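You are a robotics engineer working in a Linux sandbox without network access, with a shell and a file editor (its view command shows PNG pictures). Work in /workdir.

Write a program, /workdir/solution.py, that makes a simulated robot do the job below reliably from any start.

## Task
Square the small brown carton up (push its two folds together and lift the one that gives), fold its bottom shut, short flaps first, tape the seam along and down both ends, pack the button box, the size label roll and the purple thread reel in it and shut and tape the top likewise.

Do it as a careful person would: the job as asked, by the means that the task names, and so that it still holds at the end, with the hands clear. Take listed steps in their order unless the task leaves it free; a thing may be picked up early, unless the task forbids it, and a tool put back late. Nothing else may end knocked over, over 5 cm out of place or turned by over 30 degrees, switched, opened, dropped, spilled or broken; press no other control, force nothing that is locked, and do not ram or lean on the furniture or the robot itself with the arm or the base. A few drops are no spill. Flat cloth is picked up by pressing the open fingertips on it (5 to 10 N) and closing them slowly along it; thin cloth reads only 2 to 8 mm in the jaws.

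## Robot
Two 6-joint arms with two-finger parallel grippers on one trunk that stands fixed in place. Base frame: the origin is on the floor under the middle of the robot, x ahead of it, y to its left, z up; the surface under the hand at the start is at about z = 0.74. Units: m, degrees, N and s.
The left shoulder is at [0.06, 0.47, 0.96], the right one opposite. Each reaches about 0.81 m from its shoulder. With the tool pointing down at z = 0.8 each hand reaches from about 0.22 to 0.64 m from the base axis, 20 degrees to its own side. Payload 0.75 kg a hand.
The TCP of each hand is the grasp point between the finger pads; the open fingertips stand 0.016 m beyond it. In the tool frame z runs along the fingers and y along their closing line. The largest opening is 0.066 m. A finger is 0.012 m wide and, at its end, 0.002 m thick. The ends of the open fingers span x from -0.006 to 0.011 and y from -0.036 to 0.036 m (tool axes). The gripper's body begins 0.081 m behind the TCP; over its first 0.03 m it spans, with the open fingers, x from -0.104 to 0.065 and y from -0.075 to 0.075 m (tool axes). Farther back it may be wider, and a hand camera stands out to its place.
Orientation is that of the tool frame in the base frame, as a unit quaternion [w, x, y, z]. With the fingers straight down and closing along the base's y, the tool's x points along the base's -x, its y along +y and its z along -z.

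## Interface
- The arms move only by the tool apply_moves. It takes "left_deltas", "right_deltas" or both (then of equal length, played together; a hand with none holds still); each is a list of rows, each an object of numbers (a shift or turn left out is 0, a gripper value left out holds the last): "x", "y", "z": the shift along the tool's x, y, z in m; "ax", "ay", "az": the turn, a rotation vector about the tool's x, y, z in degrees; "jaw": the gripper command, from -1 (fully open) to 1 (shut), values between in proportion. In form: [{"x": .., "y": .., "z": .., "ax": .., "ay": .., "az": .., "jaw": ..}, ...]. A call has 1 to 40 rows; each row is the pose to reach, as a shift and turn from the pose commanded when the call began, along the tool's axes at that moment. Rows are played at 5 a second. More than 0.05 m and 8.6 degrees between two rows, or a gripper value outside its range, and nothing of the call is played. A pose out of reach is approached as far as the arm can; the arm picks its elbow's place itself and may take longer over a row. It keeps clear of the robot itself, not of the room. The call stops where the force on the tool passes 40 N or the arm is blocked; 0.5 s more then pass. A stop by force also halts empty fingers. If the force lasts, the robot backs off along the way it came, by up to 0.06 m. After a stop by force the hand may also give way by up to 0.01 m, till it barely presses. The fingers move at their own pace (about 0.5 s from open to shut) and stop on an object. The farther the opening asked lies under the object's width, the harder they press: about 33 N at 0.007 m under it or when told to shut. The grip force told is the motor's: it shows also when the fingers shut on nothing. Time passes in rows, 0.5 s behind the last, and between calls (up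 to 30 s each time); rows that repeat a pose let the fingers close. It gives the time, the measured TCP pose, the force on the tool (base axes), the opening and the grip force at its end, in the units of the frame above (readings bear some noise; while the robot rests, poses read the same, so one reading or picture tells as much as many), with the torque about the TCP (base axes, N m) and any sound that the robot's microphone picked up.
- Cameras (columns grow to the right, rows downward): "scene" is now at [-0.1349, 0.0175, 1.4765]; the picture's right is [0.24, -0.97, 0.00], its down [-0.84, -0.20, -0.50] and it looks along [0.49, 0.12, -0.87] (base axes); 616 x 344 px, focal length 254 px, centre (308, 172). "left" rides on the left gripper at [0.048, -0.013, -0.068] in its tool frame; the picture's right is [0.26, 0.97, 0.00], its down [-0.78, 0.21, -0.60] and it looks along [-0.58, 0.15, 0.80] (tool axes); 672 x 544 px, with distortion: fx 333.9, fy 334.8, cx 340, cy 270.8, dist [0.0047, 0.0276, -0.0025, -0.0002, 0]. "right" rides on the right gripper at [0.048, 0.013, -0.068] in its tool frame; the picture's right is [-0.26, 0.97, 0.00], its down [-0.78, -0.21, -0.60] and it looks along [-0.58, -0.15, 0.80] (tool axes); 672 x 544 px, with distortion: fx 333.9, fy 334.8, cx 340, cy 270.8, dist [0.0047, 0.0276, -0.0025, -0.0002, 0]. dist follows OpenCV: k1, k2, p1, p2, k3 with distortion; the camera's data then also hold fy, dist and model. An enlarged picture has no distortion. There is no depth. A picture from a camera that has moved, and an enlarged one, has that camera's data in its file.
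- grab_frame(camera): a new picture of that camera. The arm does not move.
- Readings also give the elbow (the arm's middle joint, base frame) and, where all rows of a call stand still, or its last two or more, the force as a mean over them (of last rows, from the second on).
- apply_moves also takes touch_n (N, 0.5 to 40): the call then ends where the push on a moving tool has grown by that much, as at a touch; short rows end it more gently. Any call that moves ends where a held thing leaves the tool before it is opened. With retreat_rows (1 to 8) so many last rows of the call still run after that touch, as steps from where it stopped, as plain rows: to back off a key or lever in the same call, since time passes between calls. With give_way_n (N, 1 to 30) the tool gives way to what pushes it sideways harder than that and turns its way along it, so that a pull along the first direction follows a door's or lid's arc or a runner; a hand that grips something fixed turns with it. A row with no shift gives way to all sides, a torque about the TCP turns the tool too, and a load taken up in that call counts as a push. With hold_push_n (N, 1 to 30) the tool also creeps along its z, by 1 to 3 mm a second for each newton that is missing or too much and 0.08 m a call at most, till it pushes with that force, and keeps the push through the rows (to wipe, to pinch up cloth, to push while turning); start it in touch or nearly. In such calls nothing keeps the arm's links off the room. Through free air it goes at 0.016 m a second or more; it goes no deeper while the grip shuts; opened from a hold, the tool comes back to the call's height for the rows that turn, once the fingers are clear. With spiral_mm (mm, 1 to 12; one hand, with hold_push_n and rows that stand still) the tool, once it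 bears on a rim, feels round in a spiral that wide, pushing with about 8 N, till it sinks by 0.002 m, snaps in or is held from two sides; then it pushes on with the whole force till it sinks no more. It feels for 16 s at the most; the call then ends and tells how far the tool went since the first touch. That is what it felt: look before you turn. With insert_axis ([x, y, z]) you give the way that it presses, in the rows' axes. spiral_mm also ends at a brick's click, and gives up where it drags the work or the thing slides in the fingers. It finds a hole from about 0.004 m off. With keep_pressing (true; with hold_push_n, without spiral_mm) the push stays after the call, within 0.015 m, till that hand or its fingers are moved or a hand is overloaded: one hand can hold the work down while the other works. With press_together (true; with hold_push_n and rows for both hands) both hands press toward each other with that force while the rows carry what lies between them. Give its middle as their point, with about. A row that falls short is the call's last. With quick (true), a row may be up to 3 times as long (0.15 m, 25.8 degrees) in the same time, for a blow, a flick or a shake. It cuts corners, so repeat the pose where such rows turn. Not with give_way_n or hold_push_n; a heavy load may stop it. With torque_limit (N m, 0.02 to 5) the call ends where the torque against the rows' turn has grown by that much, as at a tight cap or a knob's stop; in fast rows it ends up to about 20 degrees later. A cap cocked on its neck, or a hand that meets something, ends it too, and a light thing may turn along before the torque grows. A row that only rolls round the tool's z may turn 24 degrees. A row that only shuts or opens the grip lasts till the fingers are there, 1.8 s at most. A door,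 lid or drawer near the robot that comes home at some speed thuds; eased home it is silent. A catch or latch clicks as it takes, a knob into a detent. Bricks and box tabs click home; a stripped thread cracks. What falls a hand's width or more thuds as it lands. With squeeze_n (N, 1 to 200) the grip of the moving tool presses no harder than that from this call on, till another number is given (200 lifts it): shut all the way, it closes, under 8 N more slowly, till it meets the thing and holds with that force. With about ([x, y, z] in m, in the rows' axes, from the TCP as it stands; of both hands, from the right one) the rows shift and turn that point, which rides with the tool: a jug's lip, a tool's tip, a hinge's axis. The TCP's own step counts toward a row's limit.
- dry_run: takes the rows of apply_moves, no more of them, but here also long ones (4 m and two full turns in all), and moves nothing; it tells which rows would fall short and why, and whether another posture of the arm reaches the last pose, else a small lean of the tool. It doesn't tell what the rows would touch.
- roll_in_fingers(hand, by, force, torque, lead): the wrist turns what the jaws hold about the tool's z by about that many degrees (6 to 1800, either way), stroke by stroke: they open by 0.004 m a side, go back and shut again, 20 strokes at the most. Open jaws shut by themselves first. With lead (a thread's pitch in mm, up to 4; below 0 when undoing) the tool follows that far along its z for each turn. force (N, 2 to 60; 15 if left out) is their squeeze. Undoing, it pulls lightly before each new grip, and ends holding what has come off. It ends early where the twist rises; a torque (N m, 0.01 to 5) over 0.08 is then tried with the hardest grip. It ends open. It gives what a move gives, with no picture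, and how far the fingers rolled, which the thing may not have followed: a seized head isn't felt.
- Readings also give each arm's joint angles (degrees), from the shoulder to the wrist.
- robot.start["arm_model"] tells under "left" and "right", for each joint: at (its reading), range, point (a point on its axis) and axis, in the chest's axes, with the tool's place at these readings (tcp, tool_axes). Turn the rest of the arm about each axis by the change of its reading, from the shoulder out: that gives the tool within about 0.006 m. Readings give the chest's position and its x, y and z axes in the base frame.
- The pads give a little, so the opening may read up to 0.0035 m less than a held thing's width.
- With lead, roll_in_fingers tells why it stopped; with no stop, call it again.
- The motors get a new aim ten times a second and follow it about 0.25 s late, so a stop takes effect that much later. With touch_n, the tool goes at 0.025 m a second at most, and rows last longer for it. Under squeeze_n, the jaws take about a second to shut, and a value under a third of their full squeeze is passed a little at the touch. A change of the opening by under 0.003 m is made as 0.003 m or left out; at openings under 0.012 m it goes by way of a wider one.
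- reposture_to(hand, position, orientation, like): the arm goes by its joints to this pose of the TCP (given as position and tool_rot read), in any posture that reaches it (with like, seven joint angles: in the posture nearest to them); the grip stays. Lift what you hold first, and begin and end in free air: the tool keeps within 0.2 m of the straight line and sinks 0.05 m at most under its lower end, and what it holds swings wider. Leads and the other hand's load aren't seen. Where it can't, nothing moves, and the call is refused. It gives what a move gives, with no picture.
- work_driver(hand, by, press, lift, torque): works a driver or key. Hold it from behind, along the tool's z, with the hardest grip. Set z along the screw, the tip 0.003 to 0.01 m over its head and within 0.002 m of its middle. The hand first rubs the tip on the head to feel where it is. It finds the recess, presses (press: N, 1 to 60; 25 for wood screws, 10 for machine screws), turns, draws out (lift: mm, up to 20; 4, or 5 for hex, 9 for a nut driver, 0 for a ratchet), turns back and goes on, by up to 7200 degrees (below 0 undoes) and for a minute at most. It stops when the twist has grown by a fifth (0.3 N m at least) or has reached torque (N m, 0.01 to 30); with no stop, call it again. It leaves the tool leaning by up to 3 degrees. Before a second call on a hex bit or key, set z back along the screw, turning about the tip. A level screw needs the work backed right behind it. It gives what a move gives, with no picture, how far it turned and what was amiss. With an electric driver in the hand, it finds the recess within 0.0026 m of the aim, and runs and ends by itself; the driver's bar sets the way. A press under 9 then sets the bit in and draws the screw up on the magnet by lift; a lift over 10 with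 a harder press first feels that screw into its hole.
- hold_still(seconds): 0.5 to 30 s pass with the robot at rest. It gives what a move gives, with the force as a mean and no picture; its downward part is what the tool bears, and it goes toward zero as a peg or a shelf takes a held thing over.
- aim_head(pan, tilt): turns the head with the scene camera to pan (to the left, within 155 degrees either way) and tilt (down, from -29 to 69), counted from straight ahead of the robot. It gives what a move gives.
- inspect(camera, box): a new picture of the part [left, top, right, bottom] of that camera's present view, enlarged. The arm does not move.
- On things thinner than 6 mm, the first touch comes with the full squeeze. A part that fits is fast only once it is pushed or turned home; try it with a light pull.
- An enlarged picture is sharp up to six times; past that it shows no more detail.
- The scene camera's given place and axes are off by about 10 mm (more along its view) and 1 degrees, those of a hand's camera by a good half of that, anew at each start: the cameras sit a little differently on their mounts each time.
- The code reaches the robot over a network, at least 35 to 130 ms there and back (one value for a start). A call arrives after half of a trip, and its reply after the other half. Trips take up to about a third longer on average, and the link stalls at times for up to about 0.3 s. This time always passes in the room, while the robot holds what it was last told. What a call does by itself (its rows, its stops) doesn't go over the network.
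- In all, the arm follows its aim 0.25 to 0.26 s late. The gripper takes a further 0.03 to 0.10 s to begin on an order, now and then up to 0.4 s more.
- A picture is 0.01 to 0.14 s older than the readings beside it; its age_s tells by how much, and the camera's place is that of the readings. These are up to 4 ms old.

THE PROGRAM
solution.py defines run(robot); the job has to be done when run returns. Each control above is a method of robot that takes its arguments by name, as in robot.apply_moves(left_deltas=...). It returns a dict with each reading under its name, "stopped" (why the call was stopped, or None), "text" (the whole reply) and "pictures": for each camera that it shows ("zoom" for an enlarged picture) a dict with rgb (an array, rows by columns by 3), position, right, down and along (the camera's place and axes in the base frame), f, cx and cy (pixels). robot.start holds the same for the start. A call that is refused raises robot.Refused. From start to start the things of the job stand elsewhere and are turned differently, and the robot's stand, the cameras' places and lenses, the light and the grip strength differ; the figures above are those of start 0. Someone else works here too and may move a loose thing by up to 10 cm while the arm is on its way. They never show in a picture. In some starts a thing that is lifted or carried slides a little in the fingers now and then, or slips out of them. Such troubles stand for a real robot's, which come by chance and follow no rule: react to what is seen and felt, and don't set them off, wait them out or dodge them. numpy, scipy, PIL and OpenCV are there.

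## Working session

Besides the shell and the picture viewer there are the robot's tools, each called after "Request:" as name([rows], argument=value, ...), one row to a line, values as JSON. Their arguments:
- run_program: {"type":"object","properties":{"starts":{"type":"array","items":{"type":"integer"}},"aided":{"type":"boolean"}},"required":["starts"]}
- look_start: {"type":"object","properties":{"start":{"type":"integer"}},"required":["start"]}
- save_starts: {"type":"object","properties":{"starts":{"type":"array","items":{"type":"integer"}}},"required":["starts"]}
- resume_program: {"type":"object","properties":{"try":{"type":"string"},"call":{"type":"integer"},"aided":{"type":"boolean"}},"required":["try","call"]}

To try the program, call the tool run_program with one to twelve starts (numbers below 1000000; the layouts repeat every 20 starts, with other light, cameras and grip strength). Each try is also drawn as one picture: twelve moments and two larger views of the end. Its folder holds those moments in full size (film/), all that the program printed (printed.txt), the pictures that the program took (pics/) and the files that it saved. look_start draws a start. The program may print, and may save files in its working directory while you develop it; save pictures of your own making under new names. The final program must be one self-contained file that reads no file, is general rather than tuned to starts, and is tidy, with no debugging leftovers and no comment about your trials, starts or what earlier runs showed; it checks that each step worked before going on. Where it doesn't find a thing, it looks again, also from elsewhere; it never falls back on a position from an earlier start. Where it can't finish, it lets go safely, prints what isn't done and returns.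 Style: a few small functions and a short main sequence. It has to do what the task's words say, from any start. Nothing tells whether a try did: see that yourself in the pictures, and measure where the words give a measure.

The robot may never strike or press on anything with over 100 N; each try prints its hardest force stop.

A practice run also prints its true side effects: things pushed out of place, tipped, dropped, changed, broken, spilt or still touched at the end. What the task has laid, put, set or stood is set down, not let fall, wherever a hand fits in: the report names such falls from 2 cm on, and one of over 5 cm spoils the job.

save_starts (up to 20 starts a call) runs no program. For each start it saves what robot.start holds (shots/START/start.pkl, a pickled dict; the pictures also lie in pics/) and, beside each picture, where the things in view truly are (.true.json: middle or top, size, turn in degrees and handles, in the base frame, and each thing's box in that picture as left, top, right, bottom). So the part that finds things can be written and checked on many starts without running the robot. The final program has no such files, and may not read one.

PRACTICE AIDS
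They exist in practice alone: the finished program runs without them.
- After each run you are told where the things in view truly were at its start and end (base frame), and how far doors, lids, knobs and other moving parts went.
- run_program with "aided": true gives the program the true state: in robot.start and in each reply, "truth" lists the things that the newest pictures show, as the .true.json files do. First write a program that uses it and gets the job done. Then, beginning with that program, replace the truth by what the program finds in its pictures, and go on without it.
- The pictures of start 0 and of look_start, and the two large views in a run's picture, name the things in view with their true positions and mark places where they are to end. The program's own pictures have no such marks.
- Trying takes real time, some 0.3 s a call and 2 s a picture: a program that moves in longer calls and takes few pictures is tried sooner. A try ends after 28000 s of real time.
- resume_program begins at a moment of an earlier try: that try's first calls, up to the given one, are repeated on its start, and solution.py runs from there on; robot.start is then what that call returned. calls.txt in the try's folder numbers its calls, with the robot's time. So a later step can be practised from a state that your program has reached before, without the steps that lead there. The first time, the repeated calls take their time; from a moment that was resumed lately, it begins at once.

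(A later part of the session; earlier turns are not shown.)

Request:
run_program(starts=[190,191,194,195,196,197,198,199,210,211,212,213], aided=true)

```text
start 190: the program ran to its end; ended at 1631 s after 666 calls; force stops 0; side effects: none; picture: runs/114_start190/film.png
truly, at the start (base frame, m): small brown carton middle [0.377, -0.115, 0.742], turned -90.0 degrees; button box middle [0.303, 0.113, 0.756], turned 119.0 degrees; small brown carton inside top [0.335, -0.115, 0.808], turned -90.0 degrees; size label roll middle [0.464, 0.099, 0.755], turned 118.0 degrees; purple thread reel middle [0.543, 0.099, 0.769], turned 142.0 degrees; green thumb knob middle [0.349, 0.21, 0.757], turned -90.0 degrees; blue thumb knob middle [0.401, 0.21, 0.757], turned -90.0 degrees; tension spring middle [0.349, 0.26, 0.757], turned -90.0 degrees; yellow thumb knob middle [0.453, 0.21, 0.757], turned -90.0 degrees; small brown carton back bottom flap middle [0.296, -0.245, 0.75], turned to 0.0 degrees (shut 90.0, open 0.0); tension spring middle [0.401, 0.26, 0.757], turned -90.0 degrees; small brown carton front bottom flap middle [0.296, -0.115, 0.742], turned to 0.0 degrees (shut 90.0, open 0.0); small brown carton left bottom flap middle [0.3, -0.085, 0.748], turned to 0.0 degrees (shut 90.0, open 0.0); small brown carton back wall middle [0.377, -0.245, 0.75], turned to 178.0 degrees (shut 90.0, open 0.0); spring peg board middle [0.427, 0.235, 0.747], turned -90.0 degrees; small brown carton left wall middle [0.377, -0.085, 0.748], turned to 2.0 degrees (shut 90.0, open 0.0)
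truly, at the end (base frame, m): small brown carton middle [0.378, -0.041, 0.79], turned -35.0 degrees; button box middle [0.308, -0.075, 0.763], turned 57.0 degrees; small brown carton inside top [0.339, -0.095, 0.748], turned -35.0 degrees; size label roll middle [0.378, -0.093, 0.762], turned -119.0 degrees; purple thread reel middle [0.339, -0.128, 0.775], turned 92.0 degrees; tension spring middle [0.349, 0.26, 0.757], turned -90.0 degrees; eyelet bar middle [0.362, 0.44, 0.75], turned -88.0 degrees; red tape gun middle [0.424, -0.461, 0.769], turned 9.0 degrees; tension spring middle [0.401, 0.26, 0.757], turned -90.0 degrees; green thumb knob middle [0.349, 0.21, 0.757], turned -90.0 degrees; blue thumb knob middle [0.401, 0.21, 0.757], turned -90.0 degrees; tension spring middle [0.453, 0.26, 0.757], turned -90.0 degrees; yellow t-shirt middle [0.436, -0.707, 0.763], its own corners (two of the hem, then the upper outer ends) [[0.347, -0.727, 0.742], [0.417, -0.786, 0.755], [0.491, -0.795, 0.751], [0.401, -0.606, 0.741]], the middle of its top edge [0.543, -0.74, 0.754], 24% lying open; spring peg board middle [0.427, 0.235, 0.747], turned -90.0 degrees; yellow thumb knob middle [0.453, 0.21, 0.757], turned -90.0 degrees; tension spring middle [0.505, 0.26, 0.757], turned -90.0 degrees
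truly, parts that move: small brown carton back bottom flap turns from 90 (shut) to 0 (open) degrees: 0 at the start, -1.8 to 90.4 on the way, 90 at the end; small brown carton front bottom flap turns from 90 (shut) to 0 (open) degrees: 0 at the start, -1.4 to 90.4 on the way, 90 at the end; small brown carton left bottom flap turns from 90 (shut) to 0 (open) degrees: 0 at the start, -1.3 to 144.8 on the way, 89.6 at the end; small brown carton back wall turns from 90 (shut) to 0 (open) degrees: 178 at the start, 47.6 to 178 on the way, 91.7 at the end; small brown carton left wall turns from 90 (shut) to 0 (open) degrees: 2 at the start, 2 to 132.4 on the way, 88.3 at the end; small brown carton back top flap turns from 90 (shut) to 0 (open) degrees: 0 at the start, -1.2 to 90.4 on the way, 90.1 at the end; small brown carton left top flap turns from 90 (shut) to 0 (open) degrees: 0 at the start, -0.5 to 141.9 on the way, 90 at the end; small brown carton front top flap turns from 90 (shut) to 0 (open) degrees: 0 at the start, -1.7 to 90.4 on the way, 90.4 at the end

start 191: the program ran to its end; ended at 1593 s after 639 calls; force stops 0; side effects: none; picture: runs/114_start191/film.png
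truly, at the start (base frame, m): small brown carton middle [0.477, -0.015, 0.742], turned -90.0 degrees; button box middle [0.45, 0.182, 0.756], turned -127.0 degrees; small brown carton inside top [0.435, -0.015, 0.808], turned -90.0 degrees; size label roll middle [0.542, 0.146, 0.755], turned 175.0 degrees; purple thread reel middle [0.683, 0.195, 0.769], turned 120.0 degrees; small brown carton back bottom flap middle [0.396, -0.145, 0.75], turned to 0.0 degrees (shut 90.0, open 0.0); small brown carton front bottom flap middle [0.396, -0.015, 0.742], turned to 0.0 degrees (shut 90.0, open 0.0); small brown carton left bottom flap middle [0.4, 0.015, 0.748], turned to 0.0 degrees (shut 90.0, open 0.0); green thumb knob middle [0.449, 0.31, 0.757], turned -90.0 degrees; small brown carton back wall middle [0.477, -0.145, 0.75], turned to 178.0 degrees (shut 90.0, open 0.0); small brown carton left wall middle [0.477, 0.015, 0.748], turned to 2.0 degrees (shut 90.0, open 0.0); tension spring middle [0.449, 0.36, 0.757], turned -90.0 degrees; blue thumb knob middle [0.501, 0.31, 0.757], turned -90.0 degrees; tension spring middle [0.501, 0.36, 0.757], turned -90.0 degrees; yellow thumb knob middle [0.553, 0.31, 0.757], turned -90.0 degrees; small brown carton back top flap middle [0.558, -0.145, 0.75], turned to 0.0 degrees (shut 90.0, open 0.0)
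truly, at the end (base frame, m): small brown carton middle [0.435, -0.051, 0.79], turned -36.0 degrees; button box middle [0.378, -0.065, 0.763], turned -124.0 degrees; small brown carton inside top [0.396, -0.105, 0.748], turned -36.0 degrees; size label roll middle [0.438, -0.092, 0.761], turned 177.0 degrees; purple thread reel middle [0.391, -0.136, 0.774], turned 168.0 degrees; tension spring middle [0.449, 0.36, 0.757], turned -90.0 degrees; green thumb knob middle [0.449, 0.31, 0.757], turned -90.0 degrees; tension spring middle [0.501, 0.36, 0.757], turned -90.0 degrees; blue thumb knob middle [0.501, 0.31, 0.757], turned -90.0 degrees; yellow t-shirt middle [0.536, -0.607, 0.763], its own corners (two of the hem, then the upper outer ends) [[0.447, -0.627, 0.742], [0.517, -0.686, 0.755], [0.591, -0.695, 0.751], [0.501, -0.506, 0.741]], the middle of its top edge [0.643, -0.64, 0.754], 24% lying open; eyelet bar middle [0.462, 0.54, 0.75], turned -88.0 degrees; spring peg board middle [0.527, 0.335, 0.747], turned -90.0 degrees; tension spring middle [0.553, 0.36, 0.757], turned -90.0 degrees; yellow thumb knob middle [0.553, 0.31, 0.757], turned -90.0 degrees
truly, parts that move: small brown carton back bottom flap turns from 90 (shut) to 0 (open) degrees: 0 at the start, -3.6 to 90.4 on the way, 90 at the end; small brown carton front bottom flap turns from 90 (shut) to 0 (open) degrees: 0 at the start, -1.5 to 90.4 on the way, 90 at the end; small brown carton left bottom flap turns from 90 (shut) to 0 (open) degrees: 0 at the start, -1.5 to 143.2 on the way, 89.7 at the end; small brown carton back wall turns from 90 (shut) to 0 (open) degrees: 178 at the start, 46.9 to 178 on the way, 92.9 at the end; small brown carton left wall turns from 90 (shut) to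 0 (open) degrees: 2 at the start, 2 to 133.1 on the way, 87.1 at the end; small brown carton back top flap turns from 90 (shut) to 0 (open) degrees: 0 at the start, -1.3 to 90.4 on the way, 88.8 at the end; small brown carton right bottom flap turns from 90 (shut) to 0 (open) degrees: -0 at the start, -0 to 143.8 on the way, 89.7 at the end; small brown carton left top flap turns from 90 (shut) to 0 (open) degrees: 0 at the start, -0.7 to 145.2 on the way, 90.1 at the end

start 194: the program ran to its end; ended at 1475 s after 566 calls; force stops 0; side effects: none; picture: runs/114_start194/film.png
truly, at the start (base frame, m): small brown carton middle [0.404, -0.177, 0.742], turned -103.0 degrees; button box middle [0.343, 0.044, 0.756], turned -17.0 degrees; small brown carton inside top [0.363, -0.167, 0.808], turned -103.0 degrees; size label roll middle [0.458, 0.054, 0.755], turned -153.0 degrees; purple thread reel middle [0.453, -0.02, 0.769], turned -180.0 degrees; small brown carton back wall middle [0.375, -0.304, 0.75], turned to 178.0 degrees (shut 90.0, open 0.0); small brown carton back top flap middle [0.454, -0.322, 0.75], turned to 0.0 degrees (shut 90.0, open 0.0); small brown carton front top flap middle [0.483, -0.195, 0.742], turned to 0.0 degrees (shut 90.0, open 0.0); small brown carton left wall middle [0.411, -0.148, 0.748], turned to 2.0 degrees (shut 90.0, open 0.0); small brown carton left top flap middle [0.486, -0.165, 0.748], turned to 0.0 degrees (shut 90.0, open 0.0); small brown carton back bottom flap middle [0.295, -0.285, 0.75], turned to 0.0 degrees (shut 90.0, open 0.0); carton leaflet middle [0.656, -0.216, 0.873], turned -89.0 degrees; small brown carton front bottom flap middle [0.325, -0.159, 0.742], turned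 to 0.0 degrees (shut 90.0, open 0.0); small brown carton left bottom flap middle [0.335, -0.13, 0.748], turned to 0.0 degrees (shut 90.0, open 0.0); green thumb knob middle [0.399, 0.16, 0.757], turned -90.0 degrees; tension spring middle [0.399, 0.21, 0.757], turned -90.0 degrees
truly, at the end (base frame, m): small brown carton middle [0.398, -0.09, 0.79], turned -35.0 degrees; button box middle [0.339, -0.105, 0.763], turned 53.0 degrees; small brown carton inside top [0.36, -0.145, 0.748], turned -35.0 degrees; size label roll middle [0.408, -0.14, 0.762], turned 176.0 degrees; purple thread reel middle [0.351, -0.179, 0.772], turned -42.0 degrees; eyelet bar middle [0.412, 0.39, 0.75], turned -88.0 degrees; tension spring middle [0.399, 0.21, 0.757], turned -90.0 degrees; tension spring middle [0.451, 0.21, 0.757], turned -90.0 degrees; green thumb knob middle [0.399, 0.16, 0.757], turned -90.0 degrees; red tape gun middle [0.519, -0.55, 0.769], turned -9.0 degrees; blue thumb knob middle [0.451, 0.16, 0.757], turned -90.0 degrees; tension spring middle [0.503, 0.21, 0.757], turned -90.0 degrees; spring peg board middle [0.477, 0.185, 0.747], turned -90.0 degrees; small brown carton back top flap middle [0.345, -0.176, 0.838], turned to 89.9 degrees (shut 90.0, open 0.0); yellow t-shirt middle [0.486, -0.757, 0.763], its own corners (two of the hem, then the upper outer ends) [[0.397, -0.777, 0.742], [0.467, -0.836, 0.755], [0.541, -0.845, 0.751], [0.451, -0.656, 0.741]], the middle of its top edge [0.593, -0.79, 0.754], 24% lying open; yellow thumb knob middle [0.503, 0.16, 0.757], turned -90.0 degrees
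truly, parts that move: small brown carton back wall turns from 90 (shut) to 0 (open) degrees: 178 at the start, 46.8 to 178 on the way, 92.6 at the end; small brown carton back top flap turns from 90 (shut) to 0 (open) degrees: 0 at the start, -3.2 to 90.4 on the way, 89.9 at the end; small brown carton front top flap turns from 90 (shut) to 0 (open) degrees: 0 at the start, -1.5 to 90.4 on the way, 90.4 at the end; small brown carton left wall turns from 90 (shut) to 0 (open) degrees: 2 at the start, 2 to 133.2 on the way, 87.4 at the end; small brown carton left top flap turns from 90 (shut) to 0 (open) degrees: 0 at the start, -0.3 to 145.1 on the way, 90.1 at the end; small brown carton back bottom flap turns from 90 (shut) to 0 (open) degrees: 0 at the start, -1.8 to 90.4 on the way, 90 at the end; small brown carton front bottom flap turns from 90 (shut) to 0 (open) degrees: 0 at the start, -1.6 to 90.4 on the way, 90 at the end; small brown carton left bottom flap turns from 90 (shut) to 0 (open) degrees: 0 at the start, -3.8 to 145.7 on the way, 89.7 at the end

start 195: the program ran to its end; ended at 1505 s after 598 calls; force stops 0; side effects: none; picture: runs/114_start195/film.png
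truly, at the start (base frame, m): small brown carton middle [0.343, -0.107, 0.742], turned -102.0 degrees; button box middle [0.306, 0.078, 0.756], turned 87.0 degrees; small brown carton inside top [0.302, -0.098, 0.808], turned -102.0 degrees; size label roll middle [0.432, 0.062, 0.755], turned -145.0 degrees; purple thread reel middle [0.486, 0.164, 0.769], turned 69.0 degrees; small brown carton back wall middle [0.316, -0.234, 0.75], turned to 178.0 degrees (shut 90.0, open 0.0); small brown carton back top flap middle [0.396, -0.251, 0.75], turned to 0.0 degrees (shut 90.0, open 0.0); small brown carton back bottom flap middle [0.237, -0.217, 0.75], turned to 0.0 degrees (shut 90.0, open 0.0); small brown carton front top flap middle [0.423, -0.124, 0.742], turned to 0.0 degrees (shut 90.0, open 0.0); small brown carton left wall middle [0.35, -0.077, 0.748], turned to 2.0 degrees (shut 90.0, open 0.0); small brown carton left top flap middle [0.425, -0.093, 0.748], turned to 0.0 degrees (shut 90.0, open 0.0); green thumb knob middle [0.349, 0.26, 0.757], turned -90.0 degrees; blue thumb knob middle [0.401, 0.26, 0.757], turned -90.0 degrees; small brown carton front bottom flap middle [0.264, -0.09, 0.742], turned to 0.0 degrees (shut 90.0, open 0.0); small brown carton left bottom flap middle [0.274, -0.061, 0.748], turned to 0.0 degrees (shut 90.0, open 0.0); yellow thumb knob middle [0.453, 0.26, 0.757], turned -90.0 degrees
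truly, at the end (base frame, m): small brown carton middle [0.334, -0.193, 0.79], turned 147.0 degrees; button box middle [0.341, -0.094, 0.763], turned 55.0 degrees; size label roll middle [0.416, -0.13, 0.762], turned -143.0 degrees; purple thread reel middle [0.355, -0.173, 0.772], turned -17.0 degrees; tension spring middle [0.349, 0.31, 0.757], turned -90.0 degrees; green thumb knob middle [0.349, 0.26, 0.757], turned -90.0 degrees; tension spring middle [0.401, 0.31, 0.757], turned -90.0 degrees; blue thumb knob middle [0.401, 0.26, 0.757], turned -90.0 degrees; eyelet bar middle [0.362, 0.49, 0.75], turned -88.0 degrees; tension spring middle [0.453, 0.31, 0.757], turned -90.0 degrees; yellow t-shirt middle [0.436, -0.657, 0.763], its own corners (two of the hem, then the upper outer ends) [[0.347, -0.677, 0.742], [0.417, -0.736, 0.755], [0.491, -0.745, 0.751], [0.401, -0.556, 0.741]], the middle of its top edge [0.543, -0.69, 0.754], 24% lying open; spring peg board middle [0.427, 0.285, 0.747], turned -90.0 degrees; yellow thumb knob middle [0.453, 0.26, 0.757], turned -90.0 degrees; red thumb knob middle [0.505, 0.26, 0.757], turned -90.0 degrees; red tape gun middle [0.524, -0.438, 0.769], turned 0.0 degrees; small brown carton front top flap middle [0.352, -0.165, 0.838], turned to 90.2 degrees (shut 90.0, open 0.0)
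truly, parts that move: small brown carton back wall turns from 90 (shut) to 0 (open) degrees: 178 at the start, 47.3 to 178 on the way, 92.3 at the end; small brown carton back top flap turns from 90 (shut) to 0 (open) degrees: 0 at the start, -2.2 to 90.4 on the way, 90.4 at the end; small brown carton back bottom flap turns from 90 (shut) to 0 (open) degrees: 0 at the start, -2 to 90.4 on the way, 90 at the end; small brown carton front top flap turns from 90 (shut) to 0 (open) degrees: 0 at the start, -1.7 to 90.4 on the way, 90.2 at the end; small brown carton left wall turns from 90 (shut) to 0 (open) degrees: 2 at the start, 2 to 132.7 on the way, 87.7 at the end; small brown carton left top flap turns from 90 (shut) to 0 (open) degrees: 0 at the start, -1.8 to 144 on the way, 90.1 at the end; small brown carton front bottom flap turns from 90 (shut) to 0 (open) degrees: 0 at the start, -0.7 to 90.4 on the way, 90 at the end; small brown carton left bottom flap turns from 90 (shut) to 0 (open) degrees: 0 at the start, -3.4 to 142.7 on the way, 89.7 at the end

start 196: the program ran to its end; ended at 1591 s after 603 calls; force stops 0; side effects: none; picture: runs/114_start196/film.png
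truly, at the start (base frame, m): small brown carton middle [0.361, -0.126, 0.742], turned -87.0 degrees; button box middle [0.302, 0.139, 0.756], turned -161.0 degrees; small brown carton inside top [0.319, -0.128, 0.808], turned -87.0 degrees; size label roll middle [0.324, 0.035, 0.755], turned 93.0 degrees; purple thread reel middle [0.397, 0.042, 0.769], turned -80.0 degrees; small brown carton back wall middle [0.367, -0.256, 0.75], turned to 178.0 degrees (shut 90.0, open 0.0); green thumb knob middle [0.349, 0.21, 0.757], turned -90.0 degrees; small brown carton back bottom flap middle [0.286, -0.26, 0.75], turned to 0.0 degrees (shut 90.0, open 0.0); blue thumb knob middle [0.401, 0.21, 0.757], turned -90.0 degrees; small brown carton back top flap middle [0.448, -0.253, 0.75], turned to 0.0 degrees (shut 90.0, open 0.0); small brown carton left wall middle [0.36, -0.096, 0.748], turned to 2.0 degrees (shut 90.0, open 0.0); yellow thumb knob middle [0.453, 0.21, 0.757], turned -90.0 degrees; small brown carton left bottom flap middle [0.282, -0.1, 0.748], turned to 0.0 degrees (shut 90.0, open 0.0); small brown carton left top flap middle [0.437, -0.093, 0.748], turned to 0.0 degrees (shut 90.0, open 0.0); small brown carton front bottom flap middle [0.28, -0.13, 0.742], turned to 0.0 degrees (shut 90.0, open 0.0); tension spring middle [0.349, 0.26, 0.757], turned -90.0 degrees
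truly, at the end (base frame, m): small brown carton middle [0.422, -0.107, 0.79], turned -35.0 degrees; button box middle [0.363, -0.121, 0.763], turned 55.0 degrees; small brown carton inside top [0.383, -0.162, 0.748], turned -35.0 degrees; size label roll middle [0.435, -0.154, 0.762], turned -178.0 degrees; purple thread reel middle [0.372, -0.198, 0.772], turned 60.0 degrees; tension spring middle [0.349, 0.26, 0.757], turned -90.0 degrees; eyelet bar middle [0.362, 0.44, 0.75], turned -88.0 degrees; tension spring middle [0.401, 0.26, 0.757], turned -90.0 degrees; green thumb knob middle [0.349, 0.21, 0.757], turned -90.0 degrees; red tape gun middle [0.448, -0.474, 0.769], turned 12.0 degrees; blue thumb knob middle [0.401, 0.21, 0.757], turned -90.0 degrees; tension spring middle [0.453, 0.26, 0.757], turned -90.0 degrees; spring peg board middle [0.427, 0.235, 0.747], turned -90.0 degrees; yellow t-shirt middle [0.436, -0.707, 0.763], its own corners (two of the hem, then the upper outer ends) [[0.347, -0.727, 0.742], [0.417, -0.786, 0.755], [0.492, -0.795, 0.751], [0.401, -0.606, 0.741]], the middle of its top edge [0.543, -0.74, 0.754], 24% lying open; yellow thumb knob middle [0.453, 0.21, 0.757], turned -90.0 degrees; red thumb knob middle [0.505, 0.21, 0.757], turned -90.0 degrees
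truly, parts that move: small brown carton back wall turns from 90 (shut) to 0 (open) degrees: 178 at the start, 47.3 to 178 on the way, 92.2 at the end; small brown carton back bottom flap turns from 90 (shut) to 0 (open) degrees: 0 at the start, -1 to 90.4 on the way, 90 at the end; small brown carton back top flap turns from 90 (shut) to 0 (open) degrees: 0 at the start, -1.6 to 90.4 on the way, 90 at the end; small brown carton left wall turns from 90 (shut) to 0 (open) degrees: 2 at the start, 2 to 132.7 on the way, 87.8 at the end; small brown carton left bottom flap turns from 90 (shut) to 0 (open) degrees: 0 at the start, -2.3 to 143 on the way, 89.6 at the end; small brown carton left top flap turns from 90 (shut) to 0 (open) degrees: 0 at the start, 0 to 141.3 on the way, 90 at the end; small brown carton front bottom flap turns from 90 (shut) to 0 (open) degrees: 0 at the start, -1.4 to 90.4 on the way, 90 at the end; small brown carton front top flap turns from 90 (shut) to 0 (open) degrees: 0 at the start, -1.8 to 90.4 on the way, 90.4 at the end

start 197: the program ran to its end; ended at 1560 s after 631 calls; force stops 0; side effects: none; picture: runs/114_start197/film.png
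truly, at the start (base frame, m): small brown carton middle [0.471, -0.099, 0.742], turned -100.0 degrees; button box middle [0.361, 0.068, 0.756], turned -80.0 degrees; small brown carton inside top [0.429, -0.091, 0.808], turned -100.0 degrees; size label roll middle [0.539, 0.069, 0.755], turned 62.0 degrees; purple thread reel middle [0.444, 0.061, 0.769], turned 21.0 degrees; green thumb knob middle [0.399, 0.21, 0.757], turned -90.0 degrees; blue thumb knob middle [0.451, 0.21, 0.757], turned -90.0 degrees; tension spring middle [0.399, 0.26, 0.757], turned -90.0 degrees; tension spring middle [0.451, 0.26, 0.757], turned -90.0 degrees; yellow thumb knob middle [0.503, 0.21, 0.757], turned -90.0 degrees; spring peg board middle [0.477, 0.235, 0.747], turned -90.0 degrees; tension spring middle [0.503, 0.26, 0.757], turned -90.0 degrees; red thumb knob middle [0.555, 0.21, 0.757], turned -90.0 degrees; tension spring middle [0.555, 0.26, 0.757], turned -90.0 degrees; small brown carton back bottom flap middle [0.368, -0.213, 0.75], turned to 0.0 degrees (shut 90.0, open 0.0); small brown carton front bottom flap middle [0.391, -0.085, 0.742], turned to 0.0 degrees (shut 90.0, open 0.0)
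truly, at the end (base frame, m): small brown carton middle [0.452, -0.067, 0.79], turned -34.0 degrees; button box middle [0.392, -0.079, 0.763], turned -125.0 degrees; purple thread reel middle [0.405, -0.158, 0.772], turned -163.0 degrees; tension spring middle [0.399, 0.26, 0.757], turned -90.0 degrees; eyelet bar middle [0.412, 0.44, 0.75], turned -88.0 degrees; green thumb knob middle [0.399, 0.21, 0.757], turned -90.0 degrees; tension spring middle [0.451, 0.26, 0.757], turned -90.0 degrees; blue thumb knob middle [0.451, 0.21, 0.757], turned -90.0 degrees; tension spring middle [0.503, 0.26, 0.757], turned -90.0 degrees; spring peg board middle [0.477, 0.235, 0.747], turned -90.0 degrees; yellow t-shirt middle [0.486, -0.707, 0.763], its own corners (two of the hem, then the upper outer ends) [[0.397, -0.727, 0.742], [0.467, -0.786, 0.755], [0.541, -0.795, 0.751], [0.451, -0.606, 0.741]], the middle of its top edge [0.593, -0.74, 0.754], 24% lying open; yellow thumb knob middle [0.503, 0.21, 0.757], turned -90.0 degrees; red tape gun middle [0.544, -0.495, 0.769], turned 10.0 degrees; tension spring middle [0.555, 0.26, 0.757], turned -90.0 degrees
truly, parts that move: small brown carton back bottom flap turns from 90 (shut) to 0 (open) degrees: 0 at the start, -2.8 to 90.4 on the way, 90 at the end; small brown carton front bottom flap turns from 90 (shut) to 0 (open) degrees: 0 at the start, -0.5 to 90.4 on the way, 90 at the end; small brown carton left bottom flap turns from 90 (shut) to 0 (open) degrees: 0 at the start, -0.9 to 146.3 on the way, 89.7 at the end; small brown carton right bottom flap turns from 90 (shut) to 0 (open) degrees: -0 at the start, -0 to 148 on the way, 89.6 at the end; small brown carton back wall turns from 90 (shut) to 0 (open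) degrees: 178 at the start, 45.8 to 178 on the way, 92.8 at the end; small brown carton back top flap turns from 90 (shut) to 0 (open) degrees: 0 at the start, -1.8 to 90.4 on the way, 89.8 at the end; small brown carton left wall turns from 90 (shut) to 0 (open) degrees: 2 at the start, 2 to 134.2 on the way, 87.2 at the end; small brown carton left top flap turns from 90 (shut) to 0 (open) degrees: 0 at the start, 0 to 145.4 on the way, 90 at the end

start 198: the program ran to its end; ended at 1698 s after 692 calls; force stops 0; side effects: none; picture: runs/114_start198/film.png
truly, at the start (base frame, m): small brown carton middle [0.418, -0.084, 0.742], turned -91.0 degrees; button box middle [0.326, 0.103, 0.756], turned -91.0 degrees; small brown carton inside top [0.375, -0.083, 0.808], turned -91.0 degrees; size label roll middle [0.444, 0.068, 0.755], turned -90.0 degrees; purple thread reel middle [0.444, 0.143, 0.769], turned 35.0 degrees; small brown carton back wall middle [0.416, -0.214, 0.75], turned to 178.0 degrees (shut 90.0, open 0.0); small brown carton back bottom flap middle [0.334, -0.213, 0.75], turned to 0.0 degrees (shut 90.0, open 0.0); small brown carton back top flap middle [0.497, -0.215, 0.75], turned to 0.0 degrees (shut 90.0, open 0.0); green thumb knob middle [0.399, 0.26, 0.757], turned -90.0 degrees; small brown carton front bottom flap middle [0.336, -0.083, 0.742], turned to 0.0 degrees (shut 90.0, open 0.0); blue thumb knob middle [0.451, 0.26, 0.757], turned -90.0 degrees; small brown carton left wall middle [0.418, -0.054, 0.748], turned to 2.0 degrees (shut 90.0, open 0.0); small brown carton left bottom flap middle [0.341, -0.053, 0.748], turned to 0.0 degrees (shut 90.0, open 0.0); tension spring middle [0.399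, 0.31, 0.757], turned -90.0 degrees; red tape gun middle [0.456, -0.43, 0.769], turned 15.0 degrees; small brown carton front top flap middle [0.499, -0.085, 0.742], turned to 0.0 degrees (shut 90.0, open 0.0)
truly, at the end (base frame, m): small brown carton middle [0.435, -0.068, 0.79], turned -32.0 degrees; button box middle [0.368, -0.091, 0.763], turned -123.0 degrees; small brown carton inside top [0.399, -0.125, 0.748], turned -32.0 degrees; size label roll middle [0.451, -0.113, 0.762], turned -95.0 degrees; purple thread reel middle [0.381, -0.161, 0.772], turned -121.0 degrees; tension spring middle [0.399, 0.31, 0.757], turned -90.0 degrees; green thumb knob middle [0.399, 0.26, 0.757], turned -90.0 degrees; tension spring middle [0.451, 0.31, 0.757], turned -90.0 degrees; red tape gun middle [0.45, -0.434, 0.769], turned 15.0 degrees; eyelet bar middle [0.412, 0.49, 0.75], turned -88.0 degrees; blue thumb knob middle [0.451, 0.26, 0.757], turned -90.0 degrees; yellow t-shirt middle [0.486, -0.657, 0.763], its own corners (two of the hem, then the upper outer ends) [[0.397, -0.677, 0.742], [0.467, -0.736, 0.755], [0.541, -0.745, 0.751], [0.451, -0.556, 0.741]], the middle of its top edge [0.593, -0.69, 0.754], 24% lying open; spring peg board middle [0.477, 0.285, 0.747], turned -90.0 degrees; tension spring middle [0.503, 0.31, 0.757], turned -90.0 degrees; yellow thumb knob middle [0.503, 0.26, 0.757], turned -90.0 degrees; tension spring middle [0.555, 0.31, 0.757], turned -90.0 degrees
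truly, parts that move: small brown carton back wall turns from 90 (shut) to 0 (open) degrees: 178 at the start, 47.6 to 178 on the way, 90.9 at the end; small brown carton back bottom flap turns from 90 (shut) to 0 (open) degrees: 0 at the start, -3 to 90.4 on the way, 90 at the end; small brown carton back top flap turns from 90 (shut) to 0 (open) degrees: 0 at the start, -0.9 to 90.4 on the way, 89.8 at the end; small brown carton front bottom flap turns from 90 (shut) to 0 (open) degrees: 0 at the start, -1.6 to 90.4 on the way, 90 at the end; small brown carton left wall turns from 90 (shut) to 0 (open) degrees: 2 at the start, 2 to 132.5 on the way, 89.1 at the end; small brown carton left bottom flap turns from 90 (shut) to 0 (open) degrees: 0 at the start, -0.9 to 138.8 on the way, 89.6 at the end; small brown carton front top flap turns from 90 (shut) to 0 (open) degrees: 0 at the start, -1.4 to 90.4 on the way, 90.4 at the end; small brown carton left top flap turns from 90 (shut) to 0 (open) degrees: 0 at the start, -0.6 to 138.7 on the way, 90 at the end

start 199: the program ran to its end; ended at 1602 s after 641 calls; force stops 0; side effects: none; picture: runs/114_start199/film.png
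truly, at the start (base frame, m): small brown carton middle [0.477, -0.015, 0.742], turned -90.0 degrees; button box middle [0.383, 0.146, 0.756], turned 47.0 degrees; small brown carton inside top [0.435, -0.015, 0.808], turned -90.0 degrees; size label roll middle [0.491, 0.146, 0.755], turned 104.0 degrees; purple thread reel middle [0.589, 0.133, 0.769], turned -42.0 degrees; small brown carton back bottom flap middle [0.396, -0.145, 0.75], turned to 0.0 degrees (shut 90.0, open 0.0); small brown carton front bottom flap middle [0.396, -0.015, 0.742], turned to 0.0 degrees (shut 90.0, open 0.0); small brown carton back wall middle [0.477, -0.145, 0.75], turned to 178.0 degrees (shut 90.0, open 0.0); small brown carton left bottom flap middle [0.4, 0.015, 0.748], turned to 0.0 degrees (shut 90.0, open 0.0); small brown carton left wall middle [0.477, 0.015, 0.748], turned to 2.0 degrees (shut 90.0, open 0.0); green thumb knob middle [0.449, 0.31, 0.757], turned -90.0 degrees; small brown carton back top flap middle [0.558, -0.145, 0.75], turned to 0.0 degrees (shut 90.0, open 0.0); blue thumb knob middle [0.501, 0.31, 0.757], turned -90.0 degrees; small brown carton front top flap middle [0.558, -0.015, 0.742], turned to 0.0 degrees (shut 90.0, open 0.0); tension spring middle [0.449, 0.36, 0.757], turned -90.0 degrees; small brown carton left top flap middle [0.554, 0.015, 0.748], turned to 0.0 degrees (shut 90.0, open 0.0)
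truly, at the end (base frame, m): small brown carton middle [0.444, -0.059, 0.79], turned -34.0 degrees; button box middle [0.38, -0.076, 0.763], turned -124.0 degrees; small brown carton inside top [0.407, -0.115, 0.748], turned -34.0 degrees; size label roll middle [0.458, -0.103, 0.762], turned 50.0 degrees; purple thread reel middle [0.396, -0.144, 0.772], turned 168.0 degrees; tension spring middle [0.449, 0.36, 0.757], turned -90.0 degrees; green thumb knob middle [0.449, 0.31, 0.757], turned -90.0 degrees; tension spring middle [0.501, 0.36, 0.757], turned -90.0 degrees; blue thumb knob middle [0.501, 0.31, 0.757], turned -90.0 degrees; yellow t-shirt middle [0.536, -0.607, 0.763], its own corners (two of the hem, then the upper outer ends) [[0.447, -0.627, 0.742], [0.517, -0.686, 0.755], [0.591, -0.695, 0.751], [0.501, -0.506, 0.741]], the middle of its top edge [0.643, -0.64, 0.754], 24% lying open; eyelet bar middle [0.462, 0.54, 0.75], turned -88.0 degrees; spring peg board middle [0.527, 0.335, 0.747], turned -90.0 degrees; tension spring middle [0.553, 0.36, 0.757], turned -90.0 degrees; yellow thumb knob middle [0.553, 0.31, 0.757], turned -90.0 degrees
truly, parts that move: small brown carton back bottom flap turns from 90 (shut) to 0 (open) degrees: 0 at the start, -3.9 to 90.4 on the way, 90 at the end; small brown carton front bottom flap turns from 90 (shut) to 0 (open) degrees: 0 at the start, -1.4 to 90.4 on the way, 90 at the end; small brown carton back wall turns from 90 (shut) to 0 (open) degrees: 178 at the start, 45.9 to 178 on the way, 91 at the end; small brown carton left bottom flap turns from 90 (shut) to 0 (open) degrees: 0 at the start, -1.4 to 143.2 on the way, 89.7 at the end; small brown carton left wall turns from 90 (shut) to 0 (open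) degrees: 2 at the start, 2 to 134.1 on the way, 89 at the end; small brown carton back top flap turns from 90 (shut) to 0 (open) degrees: 0 at the start, -1.6 to 90.4 on the way, 89.9 at the end; small brown carton front top flap turns from 90 (shut) to 0 (open) degrees: 0 at the start, -1.4 to 90.4 on the way, 90.4 at the end; small brown carton left top flap turns from 90 (shut) to 0 (open) degrees: 0 at the start, -0.7 to 143.5 on the way, 90 at the end

start 210: the program ran to its end; ended at 1531 s after 615 calls; force stops 0; side effects: none; picture: runs/114_start210/film.png
truly, at the start (base frame, m): small brown carton middle [0.377, -0.115, 0.742], turned -90.0 degrees; button box middle [0.303, 0.113, 0.756], turned 119.0 degrees; small brown carton inside top [0.335, -0.115, 0.808], turned -90.0 degrees; size label roll middle [0.464, 0.099, 0.755], turned 118.0 degrees; purple thread reel middle [0.543, 0.099, 0.769], turned 142.0 degrees; green thumb knob middle [0.349, 0.21, 0.757], turned -90.0 degrees; blue thumb knob middle [0.401, 0.21, 0.757], turned -90.0 degrees; tension spring middle [0.349, 0.26, 0.757], turned -90.0 degrees; yellow thumb knob middle [0.453, 0.21, 0.757], turned -90.0 degrees; tension spring middle [0.401, 0.26, 0.757], turned -90.0 degrees; spring peg board middle [0.427, 0.235, 0.747], turned -90.0 degrees; tension spring middle [0.453, 0.26, 0.757], turned -90.0 degrees; small brown carton back wall middle [0.377, -0.245, 0.75], turned to 178.0 degrees (shut 90.0, open 0.0); red thumb knob middle [0.505, 0.21, 0.757], turned -90.0 degrees; small brown carton back bottom flap middle [0.296, -0.245, 0.75], turned to 0.0 degrees (shut 90.0, open 0.0); small brown carton left bottom flap middle [0.3, -0.085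, 0.748], turned to 0.0 degrees (shut 90.0, open 0.0)
truly, at the end (base frame, m): small brown carton middle [0.394, -0.065, 0.79], turned -36.0 degrees; button box middle [0.327, -0.087, 0.763], turned 58.0 degrees; small brown carton inside top [0.355, -0.119, 0.748], turned -36.0 degrees; size label roll middle [0.41, -0.11, 0.762], turned 18.0 degrees; purple thread reel middle [0.339, -0.161, 0.772], turned -127.0 degrees; tension spring middle [0.349, 0.26, 0.757], turned -90.0 degrees; eyelet bar middle [0.362, 0.44, 0.75], turned -88.0 degrees; tension spring middle [0.401, 0.26, 0.757], turned -90.0 degrees; red tape gun middle [0.426, -0.462, 0.769], turned 9.0 degrees; green thumb knob middle [0.349, 0.21, 0.757], turned -90.0 degrees; blue thumb knob middle [0.401, 0.21, 0.757], turned -90.0 degrees; tension spring middle [0.453, 0.26, 0.757], turned -90.0 degrees; yellow t-shirt middle [0.436, -0.707, 0.763], its own corners (two of the hem, then the upper outer ends) [[0.347, -0.727, 0.742], [0.417, -0.786, 0.755], [0.492, -0.795, 0.751], [0.401, -0.606, 0.741]], the middle of its top edge [0.543, -0.74, 0.754], 24% lying open; spring peg board middle [0.427, 0.235, 0.747], turned -90.0 degrees; yellow thumb knob middle [0.453, 0.21, 0.757], turned -90.0 degrees; tension spring middle [0.505, 0.26, 0.757], turned -90.0 degrees
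truly, parts that move: small brown carton back wall turns from 90 (shut) to 0 (open) degrees: 178 at the start, 48.4 to 178 on the way, 92.2 at the end; small brown carton back bottom flap turns from 90 (shut) to 0 (open) degrees: 0 at the start, -1.6 to 90.4 on the way, 90 at the end; small brown carton left bottom flap turns from 90 (shut) to 0 (open) degrees: 0 at the start, -0.7 to 143.9 on the way, 89.7 at the end; small brown carton back top flap turns from 90 (shut) to 0 (open) degrees: 0 at the start, -1.1 to 90.4 on the way, 90 at the end; small brown carton left wall turns from 90 (shut) to 0 (open) degrees: 2 at the start, 2 to 131.6 on the way, 87.8 at the end; small brown carton left top flap turns from 90 (shut) to 0 (open) degrees: 0 at the start, -0.2 to 142.9 on the way, 90 at the end; small brown carton front top flap turns from 90 (shut) to 0 (open) degrees: 0 at the start, -1.7 to 90.4 on the way, 90.4 at the end; small brown carton front bottom flap turns from 90 (shut) to 0 (open) degrees: 0 at the start, -1.4 to 90.4 on the way, 90 at the end

start 211: the program ran to its end; ended at 1507 s after 623 calls; force stops 0; side effects: none; picture: runs/114_start211/film.png
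truly, at the start (base frame, m): small brown carton middle [0.477, -0.015, 0.742], turned -90.0 degrees; button box middle [0.45, 0.182, 0.756], turned -127.0 degrees; small brown carton inside top [0.435, -0.015, 0.808], turned -90.0 degrees; size label roll middle [0.542, 0.146, 0.755], turned 175.0 degrees; purple thread reel middle [0.683, 0.195, 0.769], turned 120.0 degrees; small brown carton back bottom flap middle [0.396, -0.145, 0.75], turned to 0.0 degrees (shut 90.0, open 0.0); small brown carton front bottom flap middle [0.396, -0.015, 0.742], turned to 0.0 degrees (shut 90.0, open 0.0); small brown carton left bottom flap middle [0.4, 0.015, 0.748], turned to 0.0 degrees (shut 90.0, open 0.0); small brown carton back wall middle [0.477, -0.145, 0.75], turned to 178.0 degrees (shut 90.0, open 0.0); small brown carton left wall middle [0.477, 0.015, 0.748], turned to 2.0 degrees (shut 90.0, open 0.0); green thumb knob middle [0.449, 0.31, 0.757], turned -90.0 degrees; small brown carton back top flap middle [0.558, -0.145, 0.75], turned to 0.0 degrees (shut 90.0, open 0.0); blue thumb knob middle [0.501, 0.31, 0.757], turned -90.0 degrees; tension spring middle [0.449, 0.36, 0.757], turned -90.0 degrees; small brown carton front top flap middle [0.558, -0.015, 0.742], turned to 0.0 degrees (shut 90.0, open 0.0); small brown carton left top flap middle [0.554, 0.015, 0.748], turned to 0.0 degrees (shut 90.0, open 0.0)
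truly, at the end (base frame, m): small brown carton middle [0.442, -0.054, 0.79], turned -37.0 degrees; button box middle [0.384, -0.065, 0.763], turned -127.0 degrees; size label roll middle [0.446, -0.095, 0.762], turned 92.0 degrees; purple thread reel middle [0.391, -0.141, 0.774], turned -168.0 degrees; tension spring middle [0.449, 0.36, 0.757], turned -90.0 degrees; green thumb knob middle [0.449, 0.31, 0.757], turned -90.0 degrees; tension spring middle [0.501, 0.36, 0.757], turned -90.0 degrees; blue thumb knob middle [0.501, 0.31, 0.757], turned -90.0 degrees; yellow t-shirt middle [0.536, -0.607, 0.763], its own corners (two of the hem, then the upper outer ends) [[0.447, -0.627, 0.742], [0.517, -0.686, 0.755], [0.591, -0.695, 0.751], [0.501, -0.506, 0.741]], the middle of its top edge [0.643, -0.64, 0.754], 24% lying open; eyelet bar middle [0.462, 0.54, 0.75], turned -88.0 degrees; spring peg board middle [0.527, 0.335, 0.747], turned -90.0 degrees; tension spring middle [0.553, 0.36, 0.757], turned -90.0 degrees; yellow thumb knob middle [0.553, 0.31, 0.757], turned -90.0 degrees
truly, parts that move: small brown carton back bottom flap turns from 90 (shut) to 0 (open) degrees: 0 at the start, -4 to 90.4 on the way, 90 at the end; small brown carton front bottom flap turns from 90 (shut) to 0 (open) degrees: 0 at the start, -0.7 to 90.4 on the way, 90 at the end; small brown carton left bottom flap turns from 90 (shut) to 0 (open) degrees: 0 at the start, -1.4 to 138.9 on the way, 89.7 at the end; small brown carton back wall turns from 90 (shut) to 0 (open) degrees: 178 at the start, 47.4 to 178 on the way, 92.1 at the end; small brown carton left wall turns from 90 (shut) to 0 (open) degrees: 2 at the start, 2 to 132.6 on the way, 87.9 at the end; small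 brown carton back top flap turns from 90 (shut) to 0 (open) degrees: 0 at the start, -1.2 to 90.4 on the way, 88.8 at the end; small brown carton front top flap turns from 90 (shut) to 0 (open) degrees: 0 at the start, -1.4 to 90.4 on the way, 90.4 at the end; small brown carton left top flap turns from 90 (shut) to 0 (open) degrees: 0 at the start, -0.7 to 145 on the way, 90.7 at the end

start 212: the program ran to its end; ended at 1530 s after 620 calls; force stops 0; side effects: none; picture: runs/114_start212/film.png
truly, at the start (base frame, m): small brown carton middle [0.387, -0.248, 0.742], turned -98.0 degrees; button box middle [0.328, 0.02, 0.756], turned -165.0 degrees; small brown carton inside top [0.346, -0.243, 0.808], turned -98.0 degrees; size label roll middle [0.367, -0.063, 0.755], turned 95.0 degrees; purple thread reel middle [0.52, -0.057, 0.769], turned -29.0 degrees; small brown carton back wall middle [0.369, -0.377, 0.75], turned to 178.0 degrees (shut 90.0, open 0.0); small brown carton back bottom flap middle [0.289, -0.366, 0.75], turned to 0.0 degrees (shut 90.0, open 0.0); green thumb knob middle [0.399, 0.11, 0.757], turned -90.0 degrees; small brown carton back top flap middle [0.45, -0.388, 0.75], turned to 0.0 degrees (shut 90.0, open 0.0); blue thumb knob middle [0.451, 0.11, 0.757], turned -90.0 degrees; tension spring middle [0.399, 0.16, 0.757], turned -90.0 degrees; small brown carton front bottom flap middle [0.307, -0.237, 0.742], turned to 0.0 degrees (shut 90.0, open 0.0); small brown carton left wall middle [0.391, -0.219, 0.748], turned to 2.0 degrees (shut 90.0, open 0.0); small brown carton left bottom flap middle [0.315, -0.208, 0.748], turned to 0.0 degrees (shut 90.0, open 0.0); yellow thumb knob middle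 [0.503, 0.11, 0.757], turned -90.0 degrees; tension spring middle [0.451, 0.16, 0.757], turned -90.0 degrees
truly, at the end (base frame, m): small brown carton middle [0.424, -0.079, 0.79], turned -34.0 degrees; button box middle [0.365, -0.093, 0.763], turned -126.0 degrees; small brown carton inside top [0.387, -0.134, 0.748], turned -34.0 degrees; size label roll middle [0.422, -0.129, 0.761], turned 119.0 degrees; purple thread reel middle [0.378, -0.169, 0.772], turned 154.0 degrees; eyelet bar middle [0.412, 0.34, 0.75], turned -88.0 degrees; red tape gun middle [0.458, -0.553, 0.769], turned 6.0 degrees; tension spring middle [0.399, 0.16, 0.757], turned -90.0 degrees; tension spring middle [0.451, 0.16, 0.757], turned -90.0 degrees; green thumb knob middle [0.399, 0.11, 0.757], turned -90.0 degrees; disc peg board middle [0.477, 0.545, 0.753], turned -90.0 degrees; blue thumb knob middle [0.451, 0.11, 0.757], turned -90.0 degrees
truly, parts that move: small brown carton back wall turns from 90 (shut) to 0 (open) degrees: 178 at the start, 46.6 to 178 on the way, 92.4 at the end; small brown carton back bottom flap turns from 90 (shut) to 0 (open) degrees: 0 at the start, -2.8 to 90.4 on the way, 90 at the end; small brown carton back top flap turns from 90 (shut) to 0 (open) degrees: 0 at the start, -1.9 to 90.4 on the way, 88.9 at the end; small brown carton front bottom flap turns from 90 (shut) to 0 (open) degrees: 0 at the start, -1.2 to 90.4 on the way, 90 at the end; small brown carton left wall turns from 90 (shut) to 0 (open) degrees: 2 at the start, 2 to 133.4 on the way, 87.6 at the end; small brown carton left bottom flap turns from 90 (shut) to 0 (open) degrees: 0 at the start, -1 to 143.4 on the way, 89.7 at the end; small brown carton front top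 flap turns from 90 (shut) to 0 (open) degrees: 0 at the start, -1.6 to 90.4 on the way, 90.4 at the end; small brown carton left top flap turns from 90 (shut) to 0 (open) degrees: 0 at the start, -1.1 to 143 on the way, 90 at the end

start 213: the program ran to its end; ended at 1716 s after 677 calls; force stops 0; side effects: none; picture: runs/114_start213/film.png
truly, at the start (base frame, m): small brown carton middle [0.361, -0.241, 0.742], turned -73.0 degrees; button box middle [0.572, 0.003, 0.756], turned -18.0 degrees; small brown carton inside top [0.321, -0.253, 0.808], turned -73.0 degrees; size label roll middle [0.294, -0.04, 0.755], turned -21.0 degrees; purple thread reel middle [0.391, -0.043, 0.769], turned -178.0 degrees; disc peg board middle [0.427, 0.545, 0.753], turned -90.0 degrees; guide bridge middle [0.332, 0.775, 0.748], turned -87.0 degrees; small brown carton back bottom flap middle [0.322, -0.389, 0.75], turned to 0.0 degrees (shut 90.0, open 0.0); eyelet bar middle [0.362, 0.34, 0.75], turned -88.0 degrees; small brown carton back wall middle [0.4, -0.365, 0.75], turned to 178.0 degrees (shut 90.0, open 0.0); small brown carton front bottom flap middle [0.284, -0.265, 0.742], turned to 0.0 degrees (shut 90.0, open 0.0); small brown carton left bottom flap middle [0.279, -0.235, 0.748], turned to 0.0 degrees (shut 90.0, open 0.0); small brown carton back top flap middle [0.478, -0.341, 0.75], turned to 0.0 degrees (shut 90.0, open 0.0); small brown carton left wall middle [0.353, -0.212, 0.748], turned to 2.0 degrees (shut 90.0, open 0.0); tension unit leaflet middle [0.656, 0.34, 0.88], turned -90.0 degrees; red tape gun middle [0.404, -0.568, 0.769], turned 10.0 degrees
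truly, at the end (base frame, m): small brown carton middle [0.355, -0.251, 0.79], turned 147.0 degrees; eyelet bar middle [0.362, 0.34, 0.75], turned -88.0 degrees; red tape gun middle [0.41, -0.567, 0.769], turned 11.0 degrees; disc peg board middle [0.427, 0.545, 0.753], turned -90.0 degrees; green thumb knob middle [0.349, 0.11, 0.757], turned -90.0 degrees; small brown carton front top flap middle [0.373, -0.224, 0.838], turned to 90.2 degrees (shut 90.0, open 0.0); blue thumb knob middle [0.401, 0.11, 0.757], turned -90.0 degrees; spring peg board middle [0.427, 0.135, 0.747], turned -90.0 degrees; small brown carton left top flap middle [0.444, -0.23, 0.834], turned to 90.0 degrees (shut 90.0, open 0.0); yellow thumb knob middle [0.453, 0.11, 0.757], turned -90.0 degrees
truly, parts that move: small brown carton back bottom flap turns from 90 (shut) to 0 (open) degrees: 0 at the start, -1.4 to 90.4 on the way, 90 at the end; small brown carton back wall turns from 90 (shut) to 0 (open) degrees: 178 at the start, 46.1 to 178 on the way, 91.2 at the end; small brown carton front bottom flap turns from 90 (shut) to 0 (open) degrees: 0 at the start, -0.3 to 90.4 on the way, 90 at the end; small brown carton left bottom flap turns from 90 (shut) to 0 (open) degrees: 0 at the start, -0.5 to 144.5 on the way, 89.6 at the end; small brown carton back top flap turns from 90 (shut) to 0 (open) degrees: 0 at the start, -2.5 to 90.4 on the way, 90.4 at the end; small brown carton left wall turns from 90 (shut) to 0 (open) degrees: 2 at the start, 2 to 133.9 on the way, 88.8 at the end; small brown carton front top flap turns from 90 (shut) to 0 (open) degrees: 0 at the start, -2 to 90.4 on the way, 90.2 at the end; small brown carton left top flap turns from 90 (shut) to 0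 (open) degrees: 0 at the start, -1.5 to 140.9 on the way, 90 at the end
```

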